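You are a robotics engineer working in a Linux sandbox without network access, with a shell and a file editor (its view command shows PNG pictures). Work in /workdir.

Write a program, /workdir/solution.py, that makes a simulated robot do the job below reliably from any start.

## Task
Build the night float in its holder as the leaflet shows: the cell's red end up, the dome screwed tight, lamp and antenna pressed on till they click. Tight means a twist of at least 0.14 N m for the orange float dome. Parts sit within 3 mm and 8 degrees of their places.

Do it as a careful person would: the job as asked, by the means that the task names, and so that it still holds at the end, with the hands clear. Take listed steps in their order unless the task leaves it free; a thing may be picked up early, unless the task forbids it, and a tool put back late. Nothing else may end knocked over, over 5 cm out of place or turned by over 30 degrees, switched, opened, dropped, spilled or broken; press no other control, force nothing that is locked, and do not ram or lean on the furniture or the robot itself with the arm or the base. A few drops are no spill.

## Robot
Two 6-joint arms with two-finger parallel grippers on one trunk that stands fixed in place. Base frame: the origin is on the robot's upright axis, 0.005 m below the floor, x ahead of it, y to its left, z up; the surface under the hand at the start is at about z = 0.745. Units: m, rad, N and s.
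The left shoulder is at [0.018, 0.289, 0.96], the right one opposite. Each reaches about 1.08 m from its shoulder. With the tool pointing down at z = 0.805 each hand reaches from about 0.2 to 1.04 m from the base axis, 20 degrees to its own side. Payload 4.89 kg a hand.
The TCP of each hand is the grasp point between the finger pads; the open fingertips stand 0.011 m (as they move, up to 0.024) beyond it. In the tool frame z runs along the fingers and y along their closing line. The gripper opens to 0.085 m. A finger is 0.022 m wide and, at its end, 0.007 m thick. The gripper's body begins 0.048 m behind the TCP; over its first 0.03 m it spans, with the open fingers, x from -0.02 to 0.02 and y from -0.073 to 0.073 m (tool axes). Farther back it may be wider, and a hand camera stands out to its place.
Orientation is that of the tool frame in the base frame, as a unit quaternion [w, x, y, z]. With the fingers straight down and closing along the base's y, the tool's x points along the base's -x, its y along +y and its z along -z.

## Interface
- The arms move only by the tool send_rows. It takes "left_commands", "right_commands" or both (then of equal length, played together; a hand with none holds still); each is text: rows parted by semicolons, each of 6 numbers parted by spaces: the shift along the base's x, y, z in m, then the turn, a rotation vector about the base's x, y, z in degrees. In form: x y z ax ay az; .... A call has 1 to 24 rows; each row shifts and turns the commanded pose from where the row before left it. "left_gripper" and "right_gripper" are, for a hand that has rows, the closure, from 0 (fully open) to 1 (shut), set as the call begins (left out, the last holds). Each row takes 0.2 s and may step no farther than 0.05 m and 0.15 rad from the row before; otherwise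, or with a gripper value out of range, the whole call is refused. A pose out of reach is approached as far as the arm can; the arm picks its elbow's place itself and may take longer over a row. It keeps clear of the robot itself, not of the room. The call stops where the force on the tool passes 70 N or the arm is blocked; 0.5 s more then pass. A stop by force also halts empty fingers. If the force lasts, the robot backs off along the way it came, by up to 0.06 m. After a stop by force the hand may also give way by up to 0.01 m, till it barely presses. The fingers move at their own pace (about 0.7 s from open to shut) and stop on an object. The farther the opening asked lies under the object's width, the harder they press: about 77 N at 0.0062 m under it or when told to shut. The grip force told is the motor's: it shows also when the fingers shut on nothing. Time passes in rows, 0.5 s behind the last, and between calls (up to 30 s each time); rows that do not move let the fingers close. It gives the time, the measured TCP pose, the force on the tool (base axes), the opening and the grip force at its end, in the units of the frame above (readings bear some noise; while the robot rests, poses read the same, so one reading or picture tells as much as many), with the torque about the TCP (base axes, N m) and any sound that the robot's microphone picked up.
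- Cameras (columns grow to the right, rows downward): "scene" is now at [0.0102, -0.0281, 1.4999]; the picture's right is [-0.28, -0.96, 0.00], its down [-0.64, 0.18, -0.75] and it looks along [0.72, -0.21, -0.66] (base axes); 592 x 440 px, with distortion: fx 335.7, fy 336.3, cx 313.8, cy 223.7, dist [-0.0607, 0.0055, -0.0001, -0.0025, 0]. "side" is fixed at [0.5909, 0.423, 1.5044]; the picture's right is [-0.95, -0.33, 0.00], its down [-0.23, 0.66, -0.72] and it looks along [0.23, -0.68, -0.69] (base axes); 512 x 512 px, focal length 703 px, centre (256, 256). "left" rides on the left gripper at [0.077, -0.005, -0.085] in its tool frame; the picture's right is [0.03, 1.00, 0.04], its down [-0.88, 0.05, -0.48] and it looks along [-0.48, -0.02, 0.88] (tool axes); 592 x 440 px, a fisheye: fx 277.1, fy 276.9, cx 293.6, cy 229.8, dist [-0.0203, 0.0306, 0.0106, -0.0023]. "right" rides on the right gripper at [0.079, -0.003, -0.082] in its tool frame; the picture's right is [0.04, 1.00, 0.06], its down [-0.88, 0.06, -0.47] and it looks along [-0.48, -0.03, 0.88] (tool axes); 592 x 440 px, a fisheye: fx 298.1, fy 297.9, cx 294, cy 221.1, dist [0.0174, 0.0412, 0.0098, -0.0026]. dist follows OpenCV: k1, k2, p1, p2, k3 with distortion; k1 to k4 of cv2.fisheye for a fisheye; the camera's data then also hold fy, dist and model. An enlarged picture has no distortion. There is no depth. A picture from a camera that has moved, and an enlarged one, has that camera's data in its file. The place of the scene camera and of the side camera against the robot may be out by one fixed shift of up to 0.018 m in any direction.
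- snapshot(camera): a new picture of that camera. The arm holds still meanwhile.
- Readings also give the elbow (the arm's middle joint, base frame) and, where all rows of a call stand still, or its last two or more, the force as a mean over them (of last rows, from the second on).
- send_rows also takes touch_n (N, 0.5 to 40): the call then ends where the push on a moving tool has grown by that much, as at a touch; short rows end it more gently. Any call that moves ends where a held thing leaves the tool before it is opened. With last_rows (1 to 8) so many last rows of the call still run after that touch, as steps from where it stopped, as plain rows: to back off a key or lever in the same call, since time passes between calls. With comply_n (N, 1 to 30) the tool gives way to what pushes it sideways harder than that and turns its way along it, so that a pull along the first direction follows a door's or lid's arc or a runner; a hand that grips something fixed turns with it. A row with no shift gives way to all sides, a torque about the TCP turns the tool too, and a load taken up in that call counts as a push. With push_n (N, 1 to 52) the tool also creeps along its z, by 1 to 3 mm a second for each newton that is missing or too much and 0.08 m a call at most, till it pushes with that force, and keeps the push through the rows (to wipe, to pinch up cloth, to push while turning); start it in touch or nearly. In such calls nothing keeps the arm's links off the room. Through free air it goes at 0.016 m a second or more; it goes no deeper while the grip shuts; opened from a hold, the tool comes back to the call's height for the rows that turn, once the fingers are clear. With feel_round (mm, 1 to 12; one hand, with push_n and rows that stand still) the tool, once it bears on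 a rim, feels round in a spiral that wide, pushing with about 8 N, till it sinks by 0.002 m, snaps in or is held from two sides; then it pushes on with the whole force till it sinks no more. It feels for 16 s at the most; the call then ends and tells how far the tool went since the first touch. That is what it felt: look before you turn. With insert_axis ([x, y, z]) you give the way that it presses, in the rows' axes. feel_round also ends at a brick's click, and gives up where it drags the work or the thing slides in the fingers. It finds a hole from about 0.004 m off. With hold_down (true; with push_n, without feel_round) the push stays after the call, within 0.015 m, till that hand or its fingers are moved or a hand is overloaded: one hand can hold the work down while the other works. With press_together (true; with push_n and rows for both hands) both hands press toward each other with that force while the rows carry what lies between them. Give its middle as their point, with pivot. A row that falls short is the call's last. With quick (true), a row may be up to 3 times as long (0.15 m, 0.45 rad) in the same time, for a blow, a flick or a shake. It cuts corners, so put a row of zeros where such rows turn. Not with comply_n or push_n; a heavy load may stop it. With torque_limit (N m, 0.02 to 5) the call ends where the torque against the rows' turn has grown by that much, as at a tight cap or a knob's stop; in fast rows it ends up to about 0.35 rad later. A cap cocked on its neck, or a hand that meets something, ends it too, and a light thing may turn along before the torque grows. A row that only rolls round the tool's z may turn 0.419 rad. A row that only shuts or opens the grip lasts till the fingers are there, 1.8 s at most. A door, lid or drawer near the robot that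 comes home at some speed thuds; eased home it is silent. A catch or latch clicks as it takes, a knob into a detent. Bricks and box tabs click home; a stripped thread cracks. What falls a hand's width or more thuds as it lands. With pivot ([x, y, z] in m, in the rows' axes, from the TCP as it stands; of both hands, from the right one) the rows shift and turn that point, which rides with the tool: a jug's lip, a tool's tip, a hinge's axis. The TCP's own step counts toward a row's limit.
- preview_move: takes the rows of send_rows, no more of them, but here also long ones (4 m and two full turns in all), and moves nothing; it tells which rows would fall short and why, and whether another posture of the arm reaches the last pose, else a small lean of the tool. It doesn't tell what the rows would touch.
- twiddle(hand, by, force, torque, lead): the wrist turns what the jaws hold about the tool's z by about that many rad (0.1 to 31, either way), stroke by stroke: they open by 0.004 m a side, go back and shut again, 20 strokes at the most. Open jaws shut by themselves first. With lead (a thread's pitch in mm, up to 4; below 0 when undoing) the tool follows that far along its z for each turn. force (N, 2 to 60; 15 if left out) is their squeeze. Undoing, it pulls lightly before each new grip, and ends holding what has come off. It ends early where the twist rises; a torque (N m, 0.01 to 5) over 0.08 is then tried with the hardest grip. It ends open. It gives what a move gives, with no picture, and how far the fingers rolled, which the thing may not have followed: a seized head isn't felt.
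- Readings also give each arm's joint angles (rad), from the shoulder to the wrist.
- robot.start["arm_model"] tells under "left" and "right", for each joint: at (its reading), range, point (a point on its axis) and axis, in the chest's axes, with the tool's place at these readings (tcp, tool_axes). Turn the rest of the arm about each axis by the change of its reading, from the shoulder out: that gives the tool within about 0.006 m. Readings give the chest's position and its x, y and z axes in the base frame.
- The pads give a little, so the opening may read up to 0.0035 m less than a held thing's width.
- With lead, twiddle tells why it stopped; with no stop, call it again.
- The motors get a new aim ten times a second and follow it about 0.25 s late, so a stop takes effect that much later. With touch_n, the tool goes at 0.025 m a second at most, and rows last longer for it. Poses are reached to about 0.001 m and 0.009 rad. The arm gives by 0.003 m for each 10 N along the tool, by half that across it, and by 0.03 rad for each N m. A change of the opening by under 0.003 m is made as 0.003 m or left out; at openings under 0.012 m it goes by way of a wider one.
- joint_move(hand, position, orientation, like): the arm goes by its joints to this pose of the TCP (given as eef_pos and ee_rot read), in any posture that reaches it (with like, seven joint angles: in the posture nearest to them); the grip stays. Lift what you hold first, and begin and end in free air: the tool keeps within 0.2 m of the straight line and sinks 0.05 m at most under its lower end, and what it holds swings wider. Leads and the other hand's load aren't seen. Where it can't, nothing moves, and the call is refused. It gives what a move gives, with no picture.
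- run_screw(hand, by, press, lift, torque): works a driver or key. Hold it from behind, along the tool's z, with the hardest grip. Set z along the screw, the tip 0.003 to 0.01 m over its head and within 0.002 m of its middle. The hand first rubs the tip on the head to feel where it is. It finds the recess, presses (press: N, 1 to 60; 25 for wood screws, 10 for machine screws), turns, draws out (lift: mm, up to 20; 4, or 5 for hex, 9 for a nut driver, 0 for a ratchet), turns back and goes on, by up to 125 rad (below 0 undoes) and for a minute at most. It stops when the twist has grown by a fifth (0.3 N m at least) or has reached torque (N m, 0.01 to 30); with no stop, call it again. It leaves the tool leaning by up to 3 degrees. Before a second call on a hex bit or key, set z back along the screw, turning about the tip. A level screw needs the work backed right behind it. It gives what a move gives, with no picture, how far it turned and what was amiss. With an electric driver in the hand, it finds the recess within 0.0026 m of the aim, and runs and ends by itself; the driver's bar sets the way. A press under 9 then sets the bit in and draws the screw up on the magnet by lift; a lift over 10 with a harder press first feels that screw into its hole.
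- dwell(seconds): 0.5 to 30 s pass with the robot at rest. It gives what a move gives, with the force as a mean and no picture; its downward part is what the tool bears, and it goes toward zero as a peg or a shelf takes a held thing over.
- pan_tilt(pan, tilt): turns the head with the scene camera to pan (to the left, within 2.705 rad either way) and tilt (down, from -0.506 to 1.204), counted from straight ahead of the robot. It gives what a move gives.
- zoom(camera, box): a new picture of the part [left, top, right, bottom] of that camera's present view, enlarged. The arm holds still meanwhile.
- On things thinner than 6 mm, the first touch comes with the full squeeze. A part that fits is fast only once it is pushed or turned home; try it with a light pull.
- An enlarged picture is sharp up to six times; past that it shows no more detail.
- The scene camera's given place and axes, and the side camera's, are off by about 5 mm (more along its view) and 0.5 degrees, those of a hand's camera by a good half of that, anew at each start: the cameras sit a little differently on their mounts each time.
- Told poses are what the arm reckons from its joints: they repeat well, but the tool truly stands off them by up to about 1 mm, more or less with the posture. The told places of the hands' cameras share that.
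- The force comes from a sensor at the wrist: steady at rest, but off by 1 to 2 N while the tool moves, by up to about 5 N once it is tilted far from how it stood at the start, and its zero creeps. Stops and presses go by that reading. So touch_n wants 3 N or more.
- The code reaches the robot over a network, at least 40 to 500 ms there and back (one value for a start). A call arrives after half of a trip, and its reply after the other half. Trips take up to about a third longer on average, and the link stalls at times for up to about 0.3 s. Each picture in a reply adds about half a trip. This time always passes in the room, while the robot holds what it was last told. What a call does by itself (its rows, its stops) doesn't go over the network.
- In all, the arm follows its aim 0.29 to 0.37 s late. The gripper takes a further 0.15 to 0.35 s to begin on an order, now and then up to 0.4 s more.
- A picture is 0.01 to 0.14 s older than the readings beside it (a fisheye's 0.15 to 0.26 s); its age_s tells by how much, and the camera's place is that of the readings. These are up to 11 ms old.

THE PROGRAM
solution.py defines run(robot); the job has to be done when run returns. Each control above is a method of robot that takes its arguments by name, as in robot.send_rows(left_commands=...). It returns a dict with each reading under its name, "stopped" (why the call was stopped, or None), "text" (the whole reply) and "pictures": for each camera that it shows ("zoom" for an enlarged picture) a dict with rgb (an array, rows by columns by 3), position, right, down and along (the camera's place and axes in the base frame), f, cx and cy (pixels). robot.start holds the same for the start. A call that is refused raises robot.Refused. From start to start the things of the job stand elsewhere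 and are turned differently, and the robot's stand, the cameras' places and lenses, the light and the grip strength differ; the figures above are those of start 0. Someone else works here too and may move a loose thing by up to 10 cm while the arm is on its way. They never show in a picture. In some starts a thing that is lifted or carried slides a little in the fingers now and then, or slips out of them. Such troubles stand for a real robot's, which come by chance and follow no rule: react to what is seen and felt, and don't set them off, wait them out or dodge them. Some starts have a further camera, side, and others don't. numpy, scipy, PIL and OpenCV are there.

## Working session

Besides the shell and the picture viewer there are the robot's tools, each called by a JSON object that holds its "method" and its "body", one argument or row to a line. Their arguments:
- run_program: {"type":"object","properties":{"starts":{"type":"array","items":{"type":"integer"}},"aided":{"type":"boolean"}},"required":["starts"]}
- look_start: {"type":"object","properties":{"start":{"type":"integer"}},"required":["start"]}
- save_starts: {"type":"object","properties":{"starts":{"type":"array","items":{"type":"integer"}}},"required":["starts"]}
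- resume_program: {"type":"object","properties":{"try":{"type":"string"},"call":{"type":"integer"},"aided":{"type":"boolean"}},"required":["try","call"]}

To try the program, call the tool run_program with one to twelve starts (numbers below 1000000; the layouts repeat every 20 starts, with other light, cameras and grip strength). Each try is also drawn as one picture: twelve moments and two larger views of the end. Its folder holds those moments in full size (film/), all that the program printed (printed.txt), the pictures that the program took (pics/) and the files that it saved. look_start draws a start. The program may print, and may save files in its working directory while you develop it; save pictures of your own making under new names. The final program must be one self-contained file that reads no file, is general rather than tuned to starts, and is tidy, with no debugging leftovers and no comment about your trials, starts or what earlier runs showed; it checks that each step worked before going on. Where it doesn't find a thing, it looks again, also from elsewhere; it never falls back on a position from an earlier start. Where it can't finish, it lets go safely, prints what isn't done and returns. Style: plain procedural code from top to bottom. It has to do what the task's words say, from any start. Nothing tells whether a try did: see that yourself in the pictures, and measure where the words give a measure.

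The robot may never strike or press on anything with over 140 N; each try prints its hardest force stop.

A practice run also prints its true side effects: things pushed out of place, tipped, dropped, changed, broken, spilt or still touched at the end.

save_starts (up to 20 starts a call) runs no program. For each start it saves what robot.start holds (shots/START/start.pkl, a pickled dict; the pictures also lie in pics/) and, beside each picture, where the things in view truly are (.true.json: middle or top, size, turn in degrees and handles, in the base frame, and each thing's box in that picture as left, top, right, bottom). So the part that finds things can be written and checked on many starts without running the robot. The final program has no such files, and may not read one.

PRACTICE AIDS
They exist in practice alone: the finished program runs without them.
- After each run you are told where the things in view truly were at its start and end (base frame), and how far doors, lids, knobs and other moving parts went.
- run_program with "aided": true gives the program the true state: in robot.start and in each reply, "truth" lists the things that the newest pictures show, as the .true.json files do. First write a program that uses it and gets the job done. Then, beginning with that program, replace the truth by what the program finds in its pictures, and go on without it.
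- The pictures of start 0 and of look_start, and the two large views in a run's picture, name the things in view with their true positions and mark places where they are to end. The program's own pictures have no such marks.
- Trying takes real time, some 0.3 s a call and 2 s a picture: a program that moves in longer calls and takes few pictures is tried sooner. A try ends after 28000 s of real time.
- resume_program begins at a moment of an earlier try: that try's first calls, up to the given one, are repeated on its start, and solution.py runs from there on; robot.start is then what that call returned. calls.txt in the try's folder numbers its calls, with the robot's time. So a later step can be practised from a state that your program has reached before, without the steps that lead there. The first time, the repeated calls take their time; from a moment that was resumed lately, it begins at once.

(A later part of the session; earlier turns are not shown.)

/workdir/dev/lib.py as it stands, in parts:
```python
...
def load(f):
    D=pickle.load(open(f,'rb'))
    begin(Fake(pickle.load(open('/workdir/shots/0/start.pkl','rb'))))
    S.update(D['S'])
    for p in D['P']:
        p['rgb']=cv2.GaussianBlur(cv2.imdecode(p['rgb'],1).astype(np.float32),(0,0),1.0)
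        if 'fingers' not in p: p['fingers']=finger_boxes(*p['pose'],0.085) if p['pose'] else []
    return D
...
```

```bash
cd /workdir && sed -n 520,1000p solution.py
```

```text
    keep &= (depth[1:3].min(0) > np.linalg.norm(points - at, axis=1) - 2.5) & np.all(finish != "dim", 0)
    return points[keep], sides[keep], finish[1][keep], finish[2][keep]


def placed(points, place):
    return place[0] + mm(points) @ frame(place[1]).T


def edges(name, place, pic, reach):
    """Seeks a thing's edges within reach (mm) of where they should be: points, pixels found, normals, clearness."""
    points, sides, before, after = outline(name, (eye(pic)[0] - place[0]) @ frame(place[1]) / mm(1))
    pixels = project(pic, placed(points, place))
    normals = project(pic, placed(points + sides, place)) - pixels
    steps = np.arange(-24, 25) * max(reach, 1.6) / 18
    keep = in_view(pic, pixels + steps[0] * normals) & in_view(pic, pixels + steps[-1] * normals)
    keep &= sight_gap(pic, placed(points, place), (name,)) > 0
    points, pixels, normals, before, after = [v[keep] for v in (points, pixels, normals, before, after)]
    if not len(points):
        return points, pixels, normals, np.zeros(0)
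    rgb = sample(pic["rgb"], pixels[:, None] + steps[:, None] * normals[:, None]) * S["gains"][pic["camera"]]
    likeness = np.zeros(rgb.shape[:2])
    for finish in set(before) | set(after):
        likeness += tint(finish, rgb) * (1.0 * (before == finish) - (after == finish))[:, None]
    drop = sum(likeness[:, 6 - i:43 - i] - likeness[:, 6 + i:43 + i] for i in (3, 4, 5, 6)) / 4
    slope = np.linalg.norm(rgb[:, 7:44] - rgb[:, 5:42], axis=-1)
    off = np.abs(steps[6:43]) / reach
    score = np.clip(drop, 0, 1) * np.sqrt(slope) * (off <= 1) * (1 - 0.3 * off)
    best, row = np.clip(score.argmax(1), 1, 35), np.arange(len(points))
    low, peak, high = (slope[row, best + i] for i in (-1, 0, 1))
    nudge = np.clip((high - low) / np.maximum(2 * (2 * peak - low - high), 1e-6), -1, 1)
    found = pixels + (steps[best + 6] + nudge * steps[25])[:, None] * normals
    return points, found, normals / dot(normals, normals)[:, None], np.clip(2.5 * drop[row, best] - 0.25, 0, 1)


def fit(name, place, pics, reaches, shift_by=0.05, tilt_by=1.0, scale_by=None):
    """Fits a place to ever nearer edges in the pictures. Returns it and the share of its edges that each one shows.

    shift_by and tilt_by tell how far off the first place may be. Each picture may drift a little as a whole, as the
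    arm's posture puts it out. With scale_by the kit's scale and the camera's correction are fitted as well.
    """
    camera, first, scale = pics[0]["camera"], place, S["scale"]
    drift = np.ravel([pic.get("drift", (0.0, 0.0)) for pic in pics])
    spread = np.r_[np.full(len(drift), 1.5 if scale_by else 3), np.ones(3) * shift_by, [tilt_by] * 3]
    if scale_by:
        spread = np.r_[spread, scale_by, [0.003] * 3, [0.006] * 3]

    def drifted(by):
        return [dict(pic, centre=pic["centre"] + pair) for pic, pair in zip(pics, by.reshape(-1, 2))]

    def moved(points, x):
        centre = middle(name, place)
        return centre + x[:3] + (points - centre) @ turn(x[3:6]).T * (1 + x[6:7].sum())

    def misses(change):
        more, x = np.split(change * spread, [len(drift)])
        fix = S["fixes"][camera] + x[7:] if scale_by else None
        return np.concatenate([dot(project(pic, moved(placed(points, place), x), fix) - found, normals)
                               for pic, (points, found, normals, _) in zip(drifted(drift + more), seen)])

    for reach in reaches:
        seen = [edges(name, place, pic, reach) for pic in drifted(drift)]
        change, clear = np.zeros(len(spread)), np.concatenate([e[3] for e in seen])
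        miss = misses(change)
        slopes = np.stack([(misses(1e-4 * step) - miss) / 1e-4 for step in np.eye(len(spread))], 1)
        gone = np.r_[drift, middle(name, place) - middle(name, first), np.cross(first[1], place[1]),
                     S["scale"] / scale - 1, S["fixes"][camera]][:len(spread)] / spread
        for width in reach * np.array([1, 0.5, 0.3, 0.2, 0.2]):
            weighted = slopes.T * clear / (1 + ((miss + slopes @ change) / width) ** 2) ** 2
            change = -np.linalg.solve(weighted @ slopes + np.eye(len(spread)), weighted @ miss + gone)
        more, x = np.split(change * spread, [len(drift)])
        place, drift = (moved(place[0], x), turn(x[3:6]) @ place[1]), drift + more
        if scale_by:
            S["scale"] *= 1 + x[6]
            S["fixes"][camera] = S["fixes"][camera] + x[7:]
    return place, np.array([support(name, place, pic) for pic in drifted(np.clip(drift, -12, 12))])


def support(name, place, pic, reach=0.8):
    """The share of a thing's edges that a picture shows where this place has them."""
    points, found, normals, clear = edges(name, place, pic, 1.5 * reach)
    miss = dot(project(pic, placed(points, place)) - found, normals)
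    return np.sum(clear * np.clip(1 - (miss / reach) ** 2, 0, 1)) / max(len(points), 15)
# ---------------------------------------------------------------- finding things

def balance(camera, whites):
    """Sets a camera's white balance from colours that should be neutral."""
    whites = whites[whites.max(1) < 248]
    if len(whites) > 10:
        S["gains"][camera] = np.median((whites.mean(1, keepdims=True) + 1) / (whites + 1), 0)


def set_board(foot, yaw):
    """Lays out the board round the foot of the hull, which stands at its middle."""
    axes = turn(yaw * UP)
    S.update(yaw=yaw, table=foot[2] - mm(14), board=(foot - mm(7) * UP, axes, BOARD * S["scale"] / 2))
    S["things"].update(holder=(foot, UP), peg=(foot + axes @ mm(PEG), UP))


def survey(pic):
    """Finds the board and the leaflet behind it in a wide picture. Returns whether both are there."""
    cells = np.stack(np.meshgrid(np.arange(0.2, 1.4, 0.003), np.arange(-0.9, 0.9, 0.003)), -1)

    def plan(z):
        return sample(pic["rgb"], project(pic, np.insert(cells, 2, z, -1))) * S["gains"][pic["camera"]]

    def patches(mask, least):
        mask = cv2.morphologyEx(mask.astype(np.uint8), cv2.MORPH_CLOSE, np.ones((3, 3)))
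        mask = cv2.morphologyEx(mask, cv2.MORPH_OPEN, cv2.getStructuringElement(cv2.MORPH_ELLIPSE, (least, least)))
        borders = cv2.findContours(mask, cv2.RETR_EXTERNAL, cv2.CHAIN_APPROX_SIMPLE)[0]
        return [cells[border[:, 0, 1], border[:, 0, 0]].astype(np.float32) for border in borders]

    def misfit(box):
        return np.abs(np.sort(box[1]) / BOARD[:2] - 1).max()

    top = plan(S["table"] + mm(7))
    boxes = [cv2.minAreaRect(patch) for patch in patches(tint("wood", top) - tint("orange", top) > 0.5, 7)]
    if not boxes or misfit(min(boxes, key=misfit)) > 0.3:
        return False
    centre, size, angle = min(boxes, key=misfit)
    foot = np.r_[centre, S["table"] + mm(14)]
    set_board(foot, np.radians((angle + 90 * (size[0] > size[1]) + 90) % 180 - 90))

    top, gap = plan(S["table"]), box_gap(np.insert(cells, 2, foot[2], -1), S["board"])
    paper = top.min(-1) > 1.35 * np.median(top.min(-1)[(gap > 0.02) & (gap < 0.1)])
    borders = patches(paper & (gap > 0.006) & (gap < 0.24) & (cells[..., 0] > foot[0]), 3)
    if not borders:
        return False
    corners = cv2.approxPolyDP(cv2.convexHull(max(borders, key=cv2.contourArea)), 0.008, True)[:, 0]
    ends = min(zip(corners, np.roll(corners, 1, 0)), key=lambda pair: np.linalg.norm(sum(pair) / 2 - foot[:2]))
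    along = ends[1] - ends[0]
    axes = turn(-np.arctan(along[0] / along[1]) * UP) @ turn([0, np.radians(18), 0])
    half = np.array([0.08, max(np.linalg.norm(along) / 2, 0.2) + 0.02, 0.15])
    S["leaflet"] = (np.r_[sum(ends) / 2, S["table"]] + axes @ (half * [1, 0, 1]), axes, half)
    return True


def spots(name, pic):
    """Where a picture may show a thing, as pairs of a score and a point on the thing; the best comes first."""
    finish, wide, high = MARKS[name]
    z, (at, axes) = S["table"] + mm(14 + high), eye(pic)
    size = np.array(pic["rgb"].shape[1::-1])
    depth = (on_level(pic, size / 2, z) - at) @ axes[:, 2]
    small = np.clip(size * 5 * depth / (pic["focal"][0] * mm(wide)), 24, size).astype(int)
    r = pic["focal"][0] * mm(wide) / depth * small[0] / size[0]
    image = cv2.resize(tint(finish, pic["rgb"] * S["gains"][pic["camera"]]), small, interpolation=cv2.INTER_AREA)
    score = cv2.GaussianBlur(image, (0, 0), 0.55 * r, borderType=cv2.BORDER_CONSTANT)
    score -= cv2.GaussianBlur(image, (0, 0), 1.8 * r)
    peaks = (score > 0.1) & (score == cv2.dilate(score, np.ones((int(4 * r) | 1,) * 2)))
    grid, found = np.stack(np.meshgrid(np.arange(small[0]), np.arange(small[1])), -1) + 0.5, []
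    for value, pixel in sorted(zip(score[peaks], grid[peaks]), key=lambda peak: -peak[0])[:25]:
        for _ in range(2 * (name != "hull")):
            weight = image * (np.linalg.norm(grid - pixel, axis=-1) < r * max(1.7 * high / wide, 1.5))
            pixel = np.tensordot(weight, grid, 2) / (weight.sum() + 1e-9)
        pixel = pixel * size / small
        point = on_level(pic, pixel, z)
        if box_gap(point - mm(high) * UP, S["board"]) > 0.002:
            point = on_level(pic, pixel, z - mm(14))
        if box_gap(point, S["board"]) < 0.3 and (name not in PARTS or sight_gap(pic, point[None], loose())[0] > 0.001):
            found.append((value, point))
    return found


def loose():
    return [name for name in PARTS if name not in S["fitted"]]


def notice(pics, names):
    """Notes where the pictures show these parts, unless that is where they have been measured."""
    for name in names:
        found = [(score, point, pic) for pic in pics for score, point in spots(name, pic)
                 if all(n != name or np.linalg.norm(point - p) > 0.02 for n, p in S["false"])]
        if not found:
            continue
        score, point, pic = max(found, key=lambda spot: spot[0])
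        if name in S["measured"]:
            off = np.cross(middle(name, S["things"][name]) - point, unit(point - eye(pic)[0]))
            if np.linalg.norm(off) < height(name) / 2 + 0.005:
                continue
        if score > (0.45 if name in S["things"] else 0.2):
            S["things"][name] = (point - mm(MARKS[name][2]) * UP, UP)
            S["measured"].pop(name, None)


def forget(name):
    S["things"].pop(name, None)
    S["measured"].pop(name, None)


def on_board(x, y):
    return S["things"]["holder"][0] + S["board"][1] @ [x, y, 0]


def find_kit():
    """Turns the head over the table till it sees the board. Returns that picture."""
    for hand in HANDS:
        park(hand)
    for pan in (-0.05, 0.5, -0.6):
        call("pan_tilt", pan=pan, tilt=0.78)
        lens = S["lenses"]["scene"] = picture("scene", call("snapshot", camera="scene")["pictures"]["scene"])
        pic = zoom("scene", on_level(lens, lens["centre"], S["table"]), 0.55)
        colours = pic["rgb"].reshape(-1, 3)
        for camera in S["gains"]:
            balance(camera, colours[colours.min(1) > np.percentile(colours.min(1), 80)])
        if survey(pic):
            S["measured"].clear()
            set_hull(S["things"]["holder"])
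            return pic
    raise Stuck("the kit's board was not found")


def search(name):
    """Looks for a part with the head's camera, then with the hands' cameras from behind and from the sides."""
    for hand in HANDS:
        park(hand)
    forget(name)
    notice([zoom("scene", on_board(0.02, y), 0.2) for y in (-0.16, 0.16)], loose())
    for x, y in ((0.08, 0.1), (0.08, -0.1), (0.04, 0.28), (0.04, -0.28), (-0.1, 0.15), (-0.1, -0.15)):
        if name not in S["things"]:
            hand = HANDS[y < 0]
            park(other(hand))
            pic = look(hand, on_board(x, y), 0.18, [S["lenses"]["scene"]], distance=0.3, slope=60, skip=PARTS)
            notice([pic] if pic else [], loose())
    for x, y in ((-0.25, 0.18), (-0.25, -0.18), (0, 0.42), (0, -0.42)):
        if name not in S["things"]:
            for hand in HANDS:
                park(hand)
            notice([zoom("scene", on_board(x, y), 0.2)], [name])
    return name in S["things"]


def meet(sights, point):
    """The point nearest to these sight lines; on a single line, the one at the height of the given point."""
    across = [np.eye(3) - np.outer(unit(far - at), unit(far - at)) for at, far in sights] + [0.01 * np.outer(UP, UP)]
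    return np.linalg.solve(sum(across), sum(m @ p for m, p in zip(across, [at for at, _ in sights] + [point])))


def free_spots(hand):
    """Points of the board with room about them, the best first."""
    points = np.array([on_board(x, y) for x in np.arange(-0.08, 0.07, 0.035) for y in np.arange(-0.175, 0.18, 0.035)])
    far = np.linalg.norm(points - S["arms"][hand]["base"], axis=1) + np.linalg.norm(points - on_board(0, 0), axis=1)
    return points[np.argsort(0.1 * far - np.minimum(things_gap(points), 0.075))]


def touch_board(hand):
    """Feels how much higher the board is than the cameras put it."""
    for point in free_spots(hand)[:4]:
        hover = point + (fingertip(0.02) + 0.06) * UP
        if not travel(hand, hover, DOWN, 0.02):
            continue
        touched = shift(hand, -0.075 * UP, step=0.004, touch_n=3)
        rise = pose(hand)[0][2] - fingertip(opening(hand)) - point[2]
        glide(hand, hover, DOWN)
        if touched and abs(rise) < 0.0105:
            return rise
    raise Stuck("the board was not felt where the cameras show it")


def calibrate(hand):
    """Looks at the hull from all round and fits its place, the scale and this camera's correction to the pictures."""
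    park(other(hand))
    neck, pics, seen = S["things"]["hull"][0] + mm(77) * UP, [], []
    for distance, slope in ((0.24, 60), (0.18, 56), (0.16, 56), (0.18, 70), (0.22, 50), (0.22, 64)):
        pic = look(hand, neck, 0.045 if pics else 0.075, pics, distance, slope, ("hull",)) if len(pics) < 4 else None
        if not pic:
            continue
        for point in [point for _, point in spots("hull", pic) if np.linalg.norm(point - neck) < 0.06] + [neck]:
            guess = point - mm(77) * UP, UP
            place, shown = fit("hull", guess, [pic], (12, 9, 6, 4, 3, 2, 1), (0.05, 0.05, 0.02), 0.001)
            if shown[0] > 0.35:
                pics.append(pic)
                seen.append((eye(pic)[0], place[0] + mm(77) * UP))
                neck = meet(seen, neck)
                break
    if len(pics) < 3:
        raise Stuck("the hull was not found in its holder")
    place = (np.r_[neck[:2], S["things"]["holder"][0][2]] if S["calibrated"] else neck - mm(77) * UP), UP
    aimed = [dict(pic, drift=project(pic, far) - project(pic, place[0] + mm(77) * UP))
             for pic, (_, far) in zip(pics, seen)]
    shift_by, scale_by = ((0.05, 0.05, 0.0001), 0.002) if S["calibrated"] else (0.05, 0.05)
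    place = fit("hull", place, aimed, (3, 2, 1, 1), shift_by, 0.02 if S["fitted"] else 0.001, scale_by)[0]
    ring = placed(15 * level(np.arange(24) * np.pi / 12) + 83 * UP, place)
    if "lamp" not in S["fitted"]:
        balance(hand, np.concatenate([sample(pic["rgb"], project(pic, ring)[None])[0] for pic in pics]))
    S["things"]["hull"] = place
    S["calibrated"].append(hand)
    return pics


def take_stock():
    """Finds the board, the leaflet and the hull, and ties the cameras to them and to a touch on the board."""
    wide = find_kit()
    pics = calibrate("right")
    for felt in (False, True):
        foot = S["things"]["hull"][0]
        if felt:
            rise = touch_board("right")
            S["fixes"]["right"][:3] += rise * UP @ pics[0]["axes"]
            foot, axis = fit("hull", (foot + rise * UP, UP), pics, (3, 2, 1), (0.05, 0.05, 1e-6), 0.001, 0.05)[0]
            S["things"]["hull"] = foot, axis
        set_board(foot, S["yaw"])
        survey(wide)
        S["fixes"]["scene"][:3] += (foot - S["things"]["holder"][0]) @ wide["axes"]
        survey(wide)
        set_board(foot, S["yaw"])
        if not felt:
            park("right")
            notice([zoom("scene", on_board(0.02, y), 0.2) for y in (-0.16, 0.16)], PARTS)
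    S["measured"]["hull"] = "right"


def spot_peg(pic):
    """Trues up the board's turn by the steel peg near its end, if a picture shows that."""
    foot, peg = S["things"]["holder"][0], S["things"]["peg"][0]
    for _, point in spots("peg", pic) if in_view(pic, project(pic, peg), 40) else []:
        if np.linalg.norm((point - peg)[:2]) < 0.008:
            place, shown = fit("peg", (point - mm(8) * UP, UP), [pic], (2, 1, 1), (0.005, 0.005, 0.0001), 0.0001)
            if shown[0] > 0.6:
                set_board(foot, S["yaw"] + np.cross(unit(peg - foot), unit(place[0] - foot))[2])
                S["things"]["peg"] = place
                return


def lowest(name, axis):
    """How far a part's lowest point is above the middle of its foot."""
    return min(mm(z * axis[2] - r * np.hypot(*axis[:2])) for r, z, _ in PROFILES[name])


def recognise(name, point, pics):
    """The place of a part near a point, whichever way it lies, and the share of its edges that each picture shows."""
    def rough(axis):
        return fit(name, (point - mm(MARKS[name][2]) * axis, axis), pics, (7, 5, 3))

    def fine(result):
        return fit(name, result[0], pics, (3, 2, 1, 1))

    def badness(result):
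        place, shown = result
        counts = [len(edges(name, place, pic, 1)[0]) for pic in pics]
        corners = np.concatenate([r * level(np.arange(12) * np.pi / 6) + z * UP for r, z, _ in PROFILES[name]])
        sunk = np.clip(-0.003 - ground_gap(placed(corners, place)).min(), 0, 0.003)
        return (0.35 + 100 * sunk - shown) @ counts

    best = fine(rough(UP))
    if best[1].min() < 0.8:
        axes = [np.sin(tilt) * level(bearing) + np.cos(tilt) * UP
                for tilt in np.radians((45, 90, 135)) for bearing in np.arange(8) * np.pi / 4]
        likely = sorted(map(rough, axes + [-UP]), key=lambda result: -result[1].mean())[:4]
        best = min([best] + [fine(result) for result in likely], key=badness)
    (foot, axis), shown = best
    if name == "ballast" and axis[2] < 0:
        foot, axis = foot + height(name) * axis, -axis
    for ground in (S["table"], S["table"] + mm(14)):
        if degrees_between(axis, UP) < 0.08 / height(name) and abs(foot[2] - ground) < 0.0025:
            foot, axis = np.r_[middle(name, (foot, axis))[:2], ground], UP
    return (foot, axis), shown


def locate(name, hand):
    """Measures a part from two sides or more. A part that is not where it was thought to be is forgotten."""
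    foot, axis = S["things"][name]
    point, taken, pics, sights = foot + mm(MARKS[name][2]) * axis, [], [], []
    for _ in range(5):
        pic = len(taken) - len(pics) < 2 and look(hand, point, 0.045 if pics else 0.07, taken[-3:], skip=(name,))
        if not pic:
            break
        taken.append(pic)
        spot_peg(pic)
        found = [p for _, p in spots(name, pic) if np.linalg.norm(p - point) < 0.06]
        if not found:
            continue
        pics.append(pic)
        sights.append((eye(pic)[0], found[0]))
        point = meet(sights[-2:], found[0])
        if len(pics) > 1:
            place, shown = recognise(name, point, pics[-3:])
            if np.sort(shown)[-2] > (0.7 if len(taken) < 3 else 0.55):
                S["things"][name] = place
                S["measured"][name] = hand
                return True
    if taken:
        S["false"].append((name, foot + mm(MARKS[name][2]) * axis))
        forget(name)
    return False


# ---------------------------------------------------------------- picking up and putting down

def girth(name):
    return 2 * mm(WAISTS[name][0])


def grip_of(name, held):
    """For a part's place in the tool frame: how much of its wall the pads hold, and their height over its foot (mm)."""
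    tip = fingertip(girth(name))
    wall = held[0] + np.outer(mm(np.arange(*WAISTS[name][1:3], 0.25)), held[1])
    covered = (np.abs(wall[:, 0]) < 0.01) & (np.abs(wall[:, 2] - tip + 0.0185) < 0.018)
    corners = np.array([(x, 0, tip - z) for x in (-0.011, 0.011) for z in (0, 0.037)])
    return covered.sum() / 4, ((corners - held[0]) @ held[1]).min() / mm(1)


def grips(name, leans, rises, firm=True):
    """Ways to hold a part, as its place in the tool frame, each with a cost, the best first.

    The fingers lean from the part's axis by one of the leans (degrees) and end one of the rises (mm) above its foot.
    """
    found = []
    for lean, rise, aside in product(np.radians(leans), rises, 0.001 * np.arange(-9, 10)):
        axis = np.array([np.sin(lean), 0, -np.cos(lean)])
        foot = fingertip(girth(name)) * UP - (mm(rise) + 0.011 * abs(axis[0])) * axis + aside * frame(axis)[:, 0]
        held, deep = (grip_of(name, (foot + out * UP, axis))[0] for out in (0, 0.002))
        if deep and (not firm or (held >= WAISTS[name][3] and abs(aside * axis[2]) < 0.0055)):
            cost = abs(lean) + (lean != 0) + 150 * abs(aside + 0.009 * axis[0]) - 0.1 * min(held, 10)
            found.append((cost, (foot, axis)))
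    return sorted(found, key=lambda grip: grip[0])


def poses_for(held, place, tilt=0.0):
    """The tool's poses, all round the axis of a place, that put a held part there, tilted about the closing line."""
    round_about = turn(np.radians(np.arange(0, 360, 10))[:, None] * UP)
    R = frame(place[1]) @ round_about @ turn([0, tilt, 0]) @ frame(held[1]).T
    return place[0] - R @ held[0], R


def way_up(R):
    """The steepest way in which the fingers slide off a part."""
    return unit(UP - R[..., 1] * R[..., 2:, 1])


def best_pose(hand, p, R, widths, skip, lift=0.06):
    """Of these poses the one that is best to come down to, as a cost and the pose. None if none will do."""
    cost = 0.1 * np.abs(roll_of(hand, p, R) - roll_of(hand, *pose(hand)))
    cost[np.abs(R[:, 2, 1]) > 0.6] = np.inf
    for up, width in [(0, w) for w in widths] + [(lift * t, widths[-1]) for t in (0.25, 0.6, 1)]:
        q = p + up * way_up(R)
        cost[slack(hand, q, R) < 0.002] = np.inf
        i = np.flatnonzero(np.isfinite(cost))
        if not len(i):
            return None
        ground, things = room(hand, q[i], R[i], width, skip)
        cost[i] += np.where((ground < 0.0008) | (things < 0.0015), np.inf, 25 * np.clip(0.012 - things, 0, 1))
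    i = cost.argmin()
    return (cost[i], p[i], R[i]) if np.isfinite(cost[i]) else None


def seat_place(z):
    foot, axis = S["things"]["hull"]
    return foot + mm(z) * axis, axis


def delivery(hand, name, held):
    """The best pose to put a held part on the hull."""
    length, rise = grip_of(name, held)
    if length < WAISTS[name][3] - 2 or rise < min(RISES[name]) - 2.5:
        return None
    p, R = poses_for(held, seat_place(RIM[name] + 1))
    return best_pose(hand, p, R, (girth(name), girth(name) + 0.012), (name,), 0.04)


def resting_tilts(name):
    """The tilts at which a part may be put down, in groups, the best first. A squat part rights itself if it leans."""
    return [(0,), (20, -20, 35, -35) if radius(name) > height(name) / 3 else (), (90, -90), (70, -70)]


def resting(hand, name, held, tilts):
    """Yields costs and poses that put a held part on the board at one of these tilts, first with its top to the arm."""
    widths = girth(name), girth(name) + 0.014
    for tilt, point in product(np.radians(tilts), free_spots(hand)[:6]):
        drop = 0.0005 - lowest(name, np.array([np.sin(tilt), 0, np.cos(tilt)]))
        p, R = poses_for(held, (point + drop * UP, UP), tilt)
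        for some in np.split(np.argsort(R @ held[1] @ (point - S["arms"][hand]["base"])), 4 if tilt else 1):
            best = best_pose(hand, p[some], R[some], widths, (name,))
            if best:
                yield best


def plan_grasp(hand, name, choices, goal):
    """The best of these grips that can be taken and with which the goal can be reached: pose and opening, or None."""
    best = None
    for cost, held in choices:
        if best and best[0] < cost:
            break
```

```bash
cd /workdir && sed -n 1000,1470p solution.py; ls runs/031_start132/pics | head -20; ls runs/031_start132/pics | wc -l
```

```text
            break
        for spare, penalty in ((0.016, 0), (0.008, 0.5)):
            found = best_pose(hand, *poses_for(held, S["things"][name]), (girth(name), girth(name) + spare), (name,))
            if found and (not best or cost + penalty + found[0] < best[0]) and goal(held):
                best = cost + penalty + found[0], found[1], found[2], girth(name) + spare
    return best and best[1:]


def holds(hand, name):
    return abs(opening(hand) - girth(name) + 0.0005) < 0.003


def squeeze(hand, name):
    set_jaws(hand, girth(name) - 0.007)


def pick(hand, name, p, R, width):
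    """Checks from above that the part is still there, and takes it. Returns whether it is in the hand.

    A part that has been found again just where this check missed it is merely hidden from here.
    """
    place, lift = S["things"][name], 0.06 * way_up(R)
    if not travel(hand, p + lift, R, width):
        return False
    pic = zoom(hand, middle(name, place), 0.06)
    notice([pic], [n for n in loose() if n != name])
    seen, shown = fit(name, place, [pic], (2, 1.5, 1), (0.001, 0.001, 0.0002), 0.0001)
    p = p + seen[0] - place[0]
    hidden = np.linalg.norm(place[0] - S.pop("missed", 0)) < 0.003
    if (shown[0] < 0.25 and not hidden) or room(hand, p[None], R[None], width, (name,))[1][0] < 0:
        S["missed"] = place[0]
        S["measured"].pop(name, None)
        notice([zoom(hand, middle(name, place), 0.15)], [name])
        return False
    blocked = glide(hand, p, R, step=0.005, touch_n=5)
    if blocked and np.linalg.norm(pose(hand)[0] - p) > 0.0025:
        S["measured"].clear()
        glide(hand, p + lift, R)
        return False
    squeeze(hand, name)
    held = in_hand(hand, seen)
    if not holds(hand, name):
        set_jaws(hand, width)
    shift(hand, lift, step=0.015)
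    if not holds(hand, name):
        S["measured"].pop(name, None)
        return False
    forget(name)
    S["held"][hand] = name, held
    return True


def in_hand(hand, place):
    """A place in the tool frame, squared to the pads."""
    p, R = pose(hand)
    return (place[0] - p) @ R * [1, 0, 1], unit(place[1] @ R * [1, 0, 1])


def held_place(hand):
    (p, R), (foot, axis) = pose(hand), S["held"][hand][1]
    return p + R @ foot, R @ axis


def check_grip(hand, pic):
    """Measures how the part sits in the fingers. Returns whether it has slid."""
    name, before = S["held"][hand]
    place, shown = fit(name, held_place(hand), [pic], (5, 3, 2, 1, 1), 0.0008, 0.06)
    after = in_hand(hand, place)
    shifted, tilted = np.linalg.norm(np.subtract(after, before), axis=1)
    slid = shown[0] > 0.45 and shifted + tilted * height(name) / 2 > 0.0015
    if slid:
        S["held"][hand] = name, after
    return slid


def release(hand, name):
    S["held"].pop(hand, None)
    set_jaws(hand, girth(name) + 0.012)
    shift(hand, 0.06 * way_up(pose(hand)[1]))


def touch_down(hand):
    shift(hand, (S["table"] - pose(hand)[0][2]) * UP, step=0.003, touch_n=3)


def put_down(hand):
    """Puts what a hand holds on a free spot of the board, as upright as can be; failing that, straight down."""
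    name, held = S["held"][hand]
    for _, p, R in resting(hand, name, held, sum(resting_tilts(name), ())):
        if not holds(hand, name) or travel(hand, p + 0.05 * UP, R):
            break
    if holds(hand, name):
        touch_down(hand)
    if holds(hand, name):
        S["things"][name] = held_place(hand)
    release(hand, name)


def dislodge(hand, name):
    """Takes a part that has no room for a proper grip any way round and moves it to a free spot, if it can."""
    foot, axis = S["things"][name]
    under = np.r_[middle(name, (foot, axis))[:2], max(foot[2] + lowest(name, axis), S["table"])]
    widths = np.linspace(radius(name), np.hypot(2 * radius(name), height(name)) + 0.005, 5)
    for _, held in grips(name, range(-40, 41, 10), (2, 5), firm=False):
        best = best_pose(hand, *poses_for(held, (under, UP)), widths, (name,))
        if best and travel(hand, best[1] + 0.06 * UP, best[2], widths[-1]):
            break
    else:
        return False
    _, p, R = best
    glide(hand, p, R, step=0.005, touch_n=5)
    for width in np.arange(widths[-1] - 0.004, 0, -0.0032):
        if S["now"][hand + "_finger_force"] < 18:
            set_jaws(hand, width)
    shift(hand, 0.06 * UP, step=0.015)
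    forget(name)
    for spot in free_spots(hand)[:8]:
        if travel(hand, p + spot - under + 0.05 * UP, R):
            break
    touch_down(hand)
    set_jaws(hand, widths[-1])
    shift(hand, 0.06 * UP)
    return True


# ---------------------------------------------------------------- building

def set_hull(place):
    """Notes the hull's place. What is fitted goes along with it, and so does the board if that has been moved."""
    S["things"]["hull"] = place
    S["things"].update({name: seat_place(z) for name, z in S["fitted"].items()})
    foot = S["things"]["holder"][0]
    if np.linalg.norm((place[0] - foot)[:2]) > 0.002:
        set_board(np.r_[place[0][:2], foot[2]], S["yaw"])


def inspect(hand, name):
    """Measures the hull anew from two sides, with a part's seat in view. Returns the pictures."""
    aim = {"dome": 98, "antenna": 120}.get(name, 85)
    for _ in range(3):
        park(other(hand))
        if hand not in S["calibrated"]:
            calibrate(hand)
        pics = []
        for _ in range(2):
            pic = look(hand, seat_place(aim)[0], mm(aim - 45) * 0.8, pics, 0.11 + mm(aim) * 0.7, 54, ("hull",) + PARTS)
            pics += [pic] if pic else []
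        if len(pics) == 2:
            place, shown = fit("hull", S["things"]["holder"], pics, (6, 4, 3, 2, 1, 1), (0.003, 0.003, 0.0002), 0.02)
            if shown.mean() > 0.4:
                set_hull(place)
                S["measured"]["hull"] = hand
                return pics
        find_kit()
    raise Stuck("the hull is not seen in its holder")


def check_hull(hand, pic):
    """Looks past the held part at the hull. Returns whether that has moved, or None if it is not there."""
    name, top = S["held"][hand][0], "dome" if "dome" in S["fitted"] else "hull"
    S["things"][name] = held_place(hand)
    place, shown = fit(top, S["things"][top], [pic], (5, 3, 2, 1, 1), (0.003, 0.003, 0.0001), 0.0001)
    forget(name)
    off = (place[0] - S["things"][top][0]) * [1, 1, 0]
    if shown[0] < 0.25:
        return None
    moved = shown[0] > 0.45 and np.linalg.norm(off) > 0.0015
    if moved:
        set_hull((S["things"]["hull"][0] + off, S["things"]["hull"][1]))
    return moved


def in_bore(hand, name, slanted):
    """Whether the ballast or the cell is down in the bore: neither shows at the mouth; the cell hides the brass."""
    def share(finish, pic, first, last):
        points = np.array([seat_place(z)[0] for z in np.linspace(first, last, 12)])
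        return tint(finish, sample(pic["rgb"], project(pic, points)[None]) * S["gains"][hand]).mean()

    mouth = {"brass": 91, "red": 82, "blue": 82}
    if any(share(finish, pic, z, z + 8) > 0.3 for finish, z in mouth.items() for pic in slanted):
        return False
    steep = look(hand, seat_place(80)[0], 0.025, [], 0.16, 83, ("hull",) + PARTS)
    if not steep:
        raise Stuck("there is no way to look into the hull")
    return (share("brass", steep, 62, 72) > 0.3) == (name == "ballast")


def on_seat(hand, name):
    """Looks at a part that was let go over the hull. Returns how far (mm) it sits above home, or None if it is off."""
    S["things"][name] = seat_place(min(INSIDE[name], HOME[name] + 4))
    pics = inspect(hand, name)
    forget(name)
    if name in PARTS[:2] and in_bore(hand, name, pics):
        return 0.0
    place, shown = recognise(name, seat_place(INSIDE[name] + MARKS[name][2] * 0.6)[0], pics)
    if shown.max() < 0.6 or thing_gap(middle(name, place), "hull", S["things"]["hull"]) < -0.004:
        return None
    S["things"][name], S["measured"][name] = place, hand
    off = (place[0] - seat_place(HOME[name])[0]) @ frame(S["things"]["hull"][1]) / mm(1)
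    straight = np.hypot(*off[:2]) < 2.5 and degrees_between(place[1], S["things"]["hull"][1]) < 7
    return off[2] if straight and name in PARTS[2:] else None


def fetch(name):
    """Finds a part and takes it in a grip in which it can be fitted. Returns the hand that holds it, or None.

    A part that cannot be taken that way is moved to a free spot of the board, nearer to upright.
    """
    if name not in S["things"] and not search(name):
        S["false"].clear()
        return None
    far = {hand: np.linalg.norm((S["things"][name][0] - S["arms"][hand]["base"])[:2]) for hand in HANDS}
    for hand in HANDS[::-1] if far["right"] < max(0.84, far["left"]) else HANDS:
        park(other(hand))
        if S["measured"].get("hull") != hand:
            inspect(hand, name)
        for near in [n for n in loose() if n != name and n in S["things"] and n not in S["measured"]]:
            if np.linalg.norm(S["things"][near][0] - S["things"][name][0]) < radius(name) + radius(near) + 0.045:
                locate(near, hand)
        if S["measured"].get(name) != hand and not locate(name, hand):
            if name in S["things"]:
                continue
            return None
        choices = grips(name, range(-90, 91, 15), RISES[name])
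        grasp = plan_grasp(hand, name, choices, lambda held: delivery(hand, name, held))
        if grasp:
            return hand if pick(hand, name, *grasp) else None
        choices = grips(name, range(-150, 151, 15), (2, -4, -10))
        for tilts in resting_tilts(name):
            grasp = plan_grasp(hand, name, choices, lambda held: any(resting(hand, name, held, tilts)))
            if grasp:
                if pick(hand, name, *grasp):
                    put_down(hand)
                return None
        if dislodge(hand, name):
            return None
    S["measured"].clear()
    return None


def depth(hand):
    """The height of the held part's foot on the hull, in mm."""
    foot, axis = S["things"]["hull"]
    return (held_place(hand)[0] - foot) @ axis / mm(1)


def offer(hand, name):
    """Brings the held part over the hull and lowers it into its seat. Returns whether it went in.

    It is lined up again if it has slid or the hull has moved. If it bears on the rim, it is tried a little aside.
    """
    nudges = [np.zeros(3)] * 2 + list(0.002 * level(np.radians((0, 180, 90, 270))))
    for _ in range(10):
        best = nudges and delivery(hand, name, S["held"][hand][1])
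        if not best:
            return False
        R = best[2]
        high, low, end = (seat_place(z)[0] + R @ (nudges[0] - S["held"][hand][1][0]) for z in
                          (RIM[name] + 28, RIM[name] + 9, INSIDE[name] - 1.5 if name in PARTS[:2] else HOME[name] - 2))
        near = np.linalg.norm(low - pose(hand)[0]) < 0.012 and np.abs(R - pose(hand)[1]).max() < 0.2
        if not near and not travel(hand, high, R):
            return False
        glide(hand, low, R, step=0.005, touch_n=5)
        if not holds(hand, name):
            return False
        pic = zoom(hand, held_place(hand)[0], 0.02 + 0.6 * height(name) + radius(name) / 2)
        slid, moved = check_grip(hand, pic), check_hull(hand, pic)
        if moved is None:
            return False
        if slid or moved:
            continue
        glide(hand, low, R)
        glide(hand, end, R, step=0.0015, touch_n=3)
        if not holds(hand, name):
            return False
        if depth(hand) < INSIDE[name] or clicked():
            return True
        glide(hand, low, R, step=0.005)
        nudges.pop(0)
    return False


def come_over(hand, name, rise, width, R=None):
    """Comes down over a part on the hull till the fingertips are this far (mm) above its home.

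    Returns that pose, or None if something is in the way.
    """
    held = ((fingertip(width) + mm(rise)) * UP, -UP)
    foot, axis = S["things"][name]
    foot = np.r_[(foot + mm(rise) * axis)[:2], seat_place(HOME[name])[0][2]]
    if R is None:
        best = best_pose(hand, *poses_for(held, (foot, UP)), (width,), ("hull",) + PARTS)
        R = best[2] if best else DOWN
    p = foot - R @ held[0]
    if not travel(hand, p + 0.06 * UP, R, width):
        return None
    if glide(hand, p, R, step=0.005, touch_n=5):
        glide(hand, p + 0.06 * UP, R)
        return None
    glide(hand, p, R)
    return p, R


def clicked():
    """Whether the last thing heard of a push fit was its click."""
    return [word for word in S["heard"] if word in ("snap", "click", "pop")][-1:] in (["snap"], ["click"])


def press(hand, name):
    """Presses on the lamp's top, both sides of its bulb, or on the antenna's tip. Returns whether it clicked."""
    top, width = (11, 0.0105) if name == "lamp" else (55.2, 0.0)
    over = come_over(hand, name, top + 8, width)
    if not over:
        return clicked()
    p, zero = over[0], force(hand)[2]
    shift(hand, -mm(10) * UP, step=0.002, touch_n=3)
    for _ in range(30):
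        push, sunk = force(hand)[2] - zero, p[2] - pose(hand)[0][2]
        if push > (8 if clicked() else 58) or sunk > mm(13):
            break
        shift(hand, np.r_[0.5 * (p - pose(hand)[0])[:2], -0.002])
    for _ in range(15):
        if force(hand)[2] - zero > 2.5:
            shift(hand, np.r_[0.5 * (p - pose(hand)[0])[:2], 0.005])
    shift(hand, 0.04 * UP, step=0.01)
    return clicked()


def hold_hull(hand):
    """Grips the hull from the side, under its shoulder. Returns the bearing of the hand from the hull, or None."""
    park(other(hand))
    axis = np.array([np.sin(np.radians(75)), 0, -np.cos(np.radians(75))])
    p, R = poses_for((0.008 * UP - mm(61) * axis, axis), S["things"]["holder"])
    way = [p - back * R[:, :, 2] for back in (0, 0.02, 0.045, 0.07)]
    gap = np.min([room(hand, q, R, 0.07, ("hull", "cell", "lamp", "dome")) for q in way], (0, 1))
    reach = np.min([slack(hand, q, R) for q in way], 0)
    cost = degrees_between(-R[:, :, 2] * [1, 1, 0], level(np.radians(110))) / 30 + 200 * np.clip(0.012 - gap, 0, 1)
    for i in [i for i in np.argsort(cost) if gap[i] > 0.003 and reach[i] > 0.003][:5]:
        if not travel(hand, way[-1][i], R[i], 0.07):
            continue
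        if not glide(hand, p[i], R[i], step=0.005, touch_n=6):
            glide(hand, p[i], R[i])
            set_jaws(hand, mm(44) - 0.006)
            if abs(opening(hand) - mm(43)) < 0.003:
                return np.arctan2(-R[i, 1, 2], -R[i, 0, 2])
        let_hull_go(hand)
    return None


def let_hull_go(hand):
    set_jaws(hand, 0.07)
    shift(hand, -0.07 * pose(hand)[1][:, 2])
    park(hand)


def twist(hand):
    return S["now"][hand + "_ft_torque"][2]


def tighten(hand, name, p, R):
    """Turns a part clockwise in strokes from this pose, at last in small steps. Returns whether it came tight."""
    zero, snug = twist(hand), False
    for _ in range(18):
        glide(hand, p, R)
        squeeze(hand, name)
        if not holds(hand, name):
            return False
        if not snug:
            snug = send(hand, [np.radians([0, 0, 0, 0, 0, -4])] * 22, push_n=4, torque_limit=0.08)
        elif send(hand, [np.radians([0, 0, 0, 0, 0, -1.5])] * 24, torque_limit=TIGHT):
            for _ in range(25):
                shift(hand, np.zeros(3), np.radians(-0.6) * UP)
                if twist(hand) - zero > TIGHT:
                    return True
        set_jaws(hand, girth(name) + 0.01)
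        glide(hand, p, R)
    return False


def screw(hand, name):
    """Screws the dome down while the other hand holds the hull. Returns whether it came tight."""
    bearing = hold_hull(other(hand))
    if bearing is None:
        return False
    try:
        S["things"][name] = S["things"]["holder"][0] + mm(81) * UP, UP
        over = come_over(hand, name, 9, girth(name) + 0.01, turn((bearing + np.radians(44)) * UP) @ DOWN)
        return bool(over) and tighten(hand, name, *over)
    finally:
        release(hand, name)
        park(hand)
        let_hull_go(other(hand))


def make_fast(hand, name):
    """Presses or screws home a part that was let go over the hull. Returns False if it is not on its seat."""
    fasten = {"lamp": press, "dome": screw, "antenna": press}.get(name)
    hand, fast = "right" if fasten else hand, not fasten
    for tries_left in (3, 2, 1, 0):
        above = on_seat(hand, name)
        if above is None:
            return False
        if fast and above < 0.045 * HOME[name]:
            S["fitted"][name] = HOME[name] + above
            set_hull(S["things"]["hull"])
            return True
        fast = tries_left and fasten(hand, name)
    raise Stuck("the %s does not go home" % name)


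def install(name):
    """Fetches a part, puts it on the hull and makes it fast, beginning again wherever a check fails."""
    for _ in range(15):
        hand = fetch(name)
        if not hand:
            continue
        S["heard"].clear()
        if not offer(hand, name):
            S["measured"].clear()
            if holds(hand, name):
                put_down(hand)
                continue
        release(hand, name)
        if make_fast(hand, name):
            return
    raise Stuck("the %s could not be brought to its seat" % name)


# ---------------------------------------------------------------- the job

def begin(robot):
    """Reads the robot's build and cameras. Till the table has been seen, all the space low over it counts as taken."""
    start = robot.start
    S.clear()
    S.update(robot=robot, now=start, heard=[], held={}, things={}, fitted={}, measured={}, false=[], calibrated=[],
             scale=1.0, table=0.745)
    S["board"] = (np.array([0.75, 0, 0.7]), np.eye(3), np.array([0.3, 0.5, 0.16]))
    S["leaflet"] = (np.array([1.2, 0, 0.8]), np.eye(3), np.array([0.38, 0.6, 0.2]))
    S["arms"] = {hand: read_arm(start, hand) for hand in HANDS}
    S["lenses"] = {camera: picture(camera, data) for camera, data in start["pictures"].items()}
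    S["fixes"] = {camera: np.zeros(6) for camera in S["lenses"]}
    S["gains"] = {camera: np.ones(3) for camera in S["lenses"]}
    S["mounts"] = {}
    for hand in HANDS:
        (p, R), lens = pose(hand), S["lenses"][hand]
        S["mounts"][hand] = (lens["at"] - p) @ R, R.T @ lens["axes"]


def clear_hands():
    for hand in HANDS:
        if hand in S["held"]:
            put_down(hand)
        park(hand)


def build():
    try:
        take_stock()
        for name in PARTS:
            install(name)
    finally:
        clear_hands()


def run(robot):
    begin(robot)
    try:
        build()
        print("The night float is built.")
    except Stuck as reason:
        print("Not done: %s. Still to be fitted: %s." % (reason, ", ".join(loose()) or "nothing"))
000_left.json
000_left.png
000_right.json
000_right.png
000_scene.json
000_scene.png
000_side.json
000_side.png
005_scene.json
005_scene.png
006_zoom.json
006_zoom.png
008_zoom.json
008_zoom.png
011_zoom.json
011_zoom.png
015_zoom.json
015_zoom.png
018_zoom.json
018_zoom.png
116
```

```bash
cd /workdir && cat runs/031_start132/pics/018_zoom.json | head -c 600; echo; cat > dev/steep.py <<'E'
import json,glob,sys,numpy as np,cv2
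tiles=[]
for d in sorted(sum([glob.glob(a) for a in sys.argv[1:]],[])):
    st=[]
    for j in sorted(glob.glob(d+'/pics/*_zoom.json')):
        c=json.load(open(j))
        im=cv2.imread(j[:-4]+'png'); h,w=im.shape[:2]
        A=np.stack([c['right'],c['down'],c['along']],1)
        v=A@[(w/2-c['cx'])/c['f'],(h/2-c['cy'])/c['f'],1]; v/=np.linalg.norm(v)
        if np.degrees(np.arcsin(-v[2]))>80: st.append((j,im))
    print(d,[s[0].split('/')[-1][:3] for s in st])
    t=cv2.resize(st[-1][1],(200,200)); cv2.putText(t,d.split('start')[1],(4,16),0,0.55,(0,255,255),2); tiles.append(t)
while len(tiles)%6: tiles.append(tiles[0]*0)
cv2.imwrite('view/steep.png',np.vstack([np.hstack(tiles[i:i+6]) for i in range(0,len(tiles),6)]))
E
python3 dev/steep.py 'runs/030_*' 'runs/031_*'
```

```text
{"position": [0.8177, 0.0134, 1.0085], "right": [0.6722, -0.7404, -0.0046], "down": [-0.6664, -0.6077, 0.432], "along": [-0.3227, -0.2873, -0.9018], "f": 1108.8, "cx": 274.8, "cy": 417.4, "age_s": 0.167}
runs/030_start120 ['074', '123']
runs/030_start121 ['058', '086']
runs/030_start122 ['084', '106']
runs/030_start123 ['063', '107']
runs/030_start124 ['073', '110']
runs/030_start125 ['054', '082']
runs/030_start126 ['073', '108']
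runs/030_start127 ['077', '112']
runs/030_start128 ['059', '091']
runs/030_start129 ['073', '116', '149']
runs/030_start130 ['056', '105']
runs/030_start131 ['073', '108']
runs/031_start132 ['072', '105']
runs/031_start133 ['077', '106']
runs/031_start134 ['076', '112']
runs/031_start135 ['058', '086']
runs/031_start136 ['078', '115']
runs/031_start137 ['076', '132']
runs/031_start138 ['054', '086']
runs/031_start139 ['076', '103']
runs/031_start25467 ['078', '114']
runs/031_start310011 ['074', '109']
runs/031_start7342 ['082', '104']
runs/031_start864216 ['077', '114']
```

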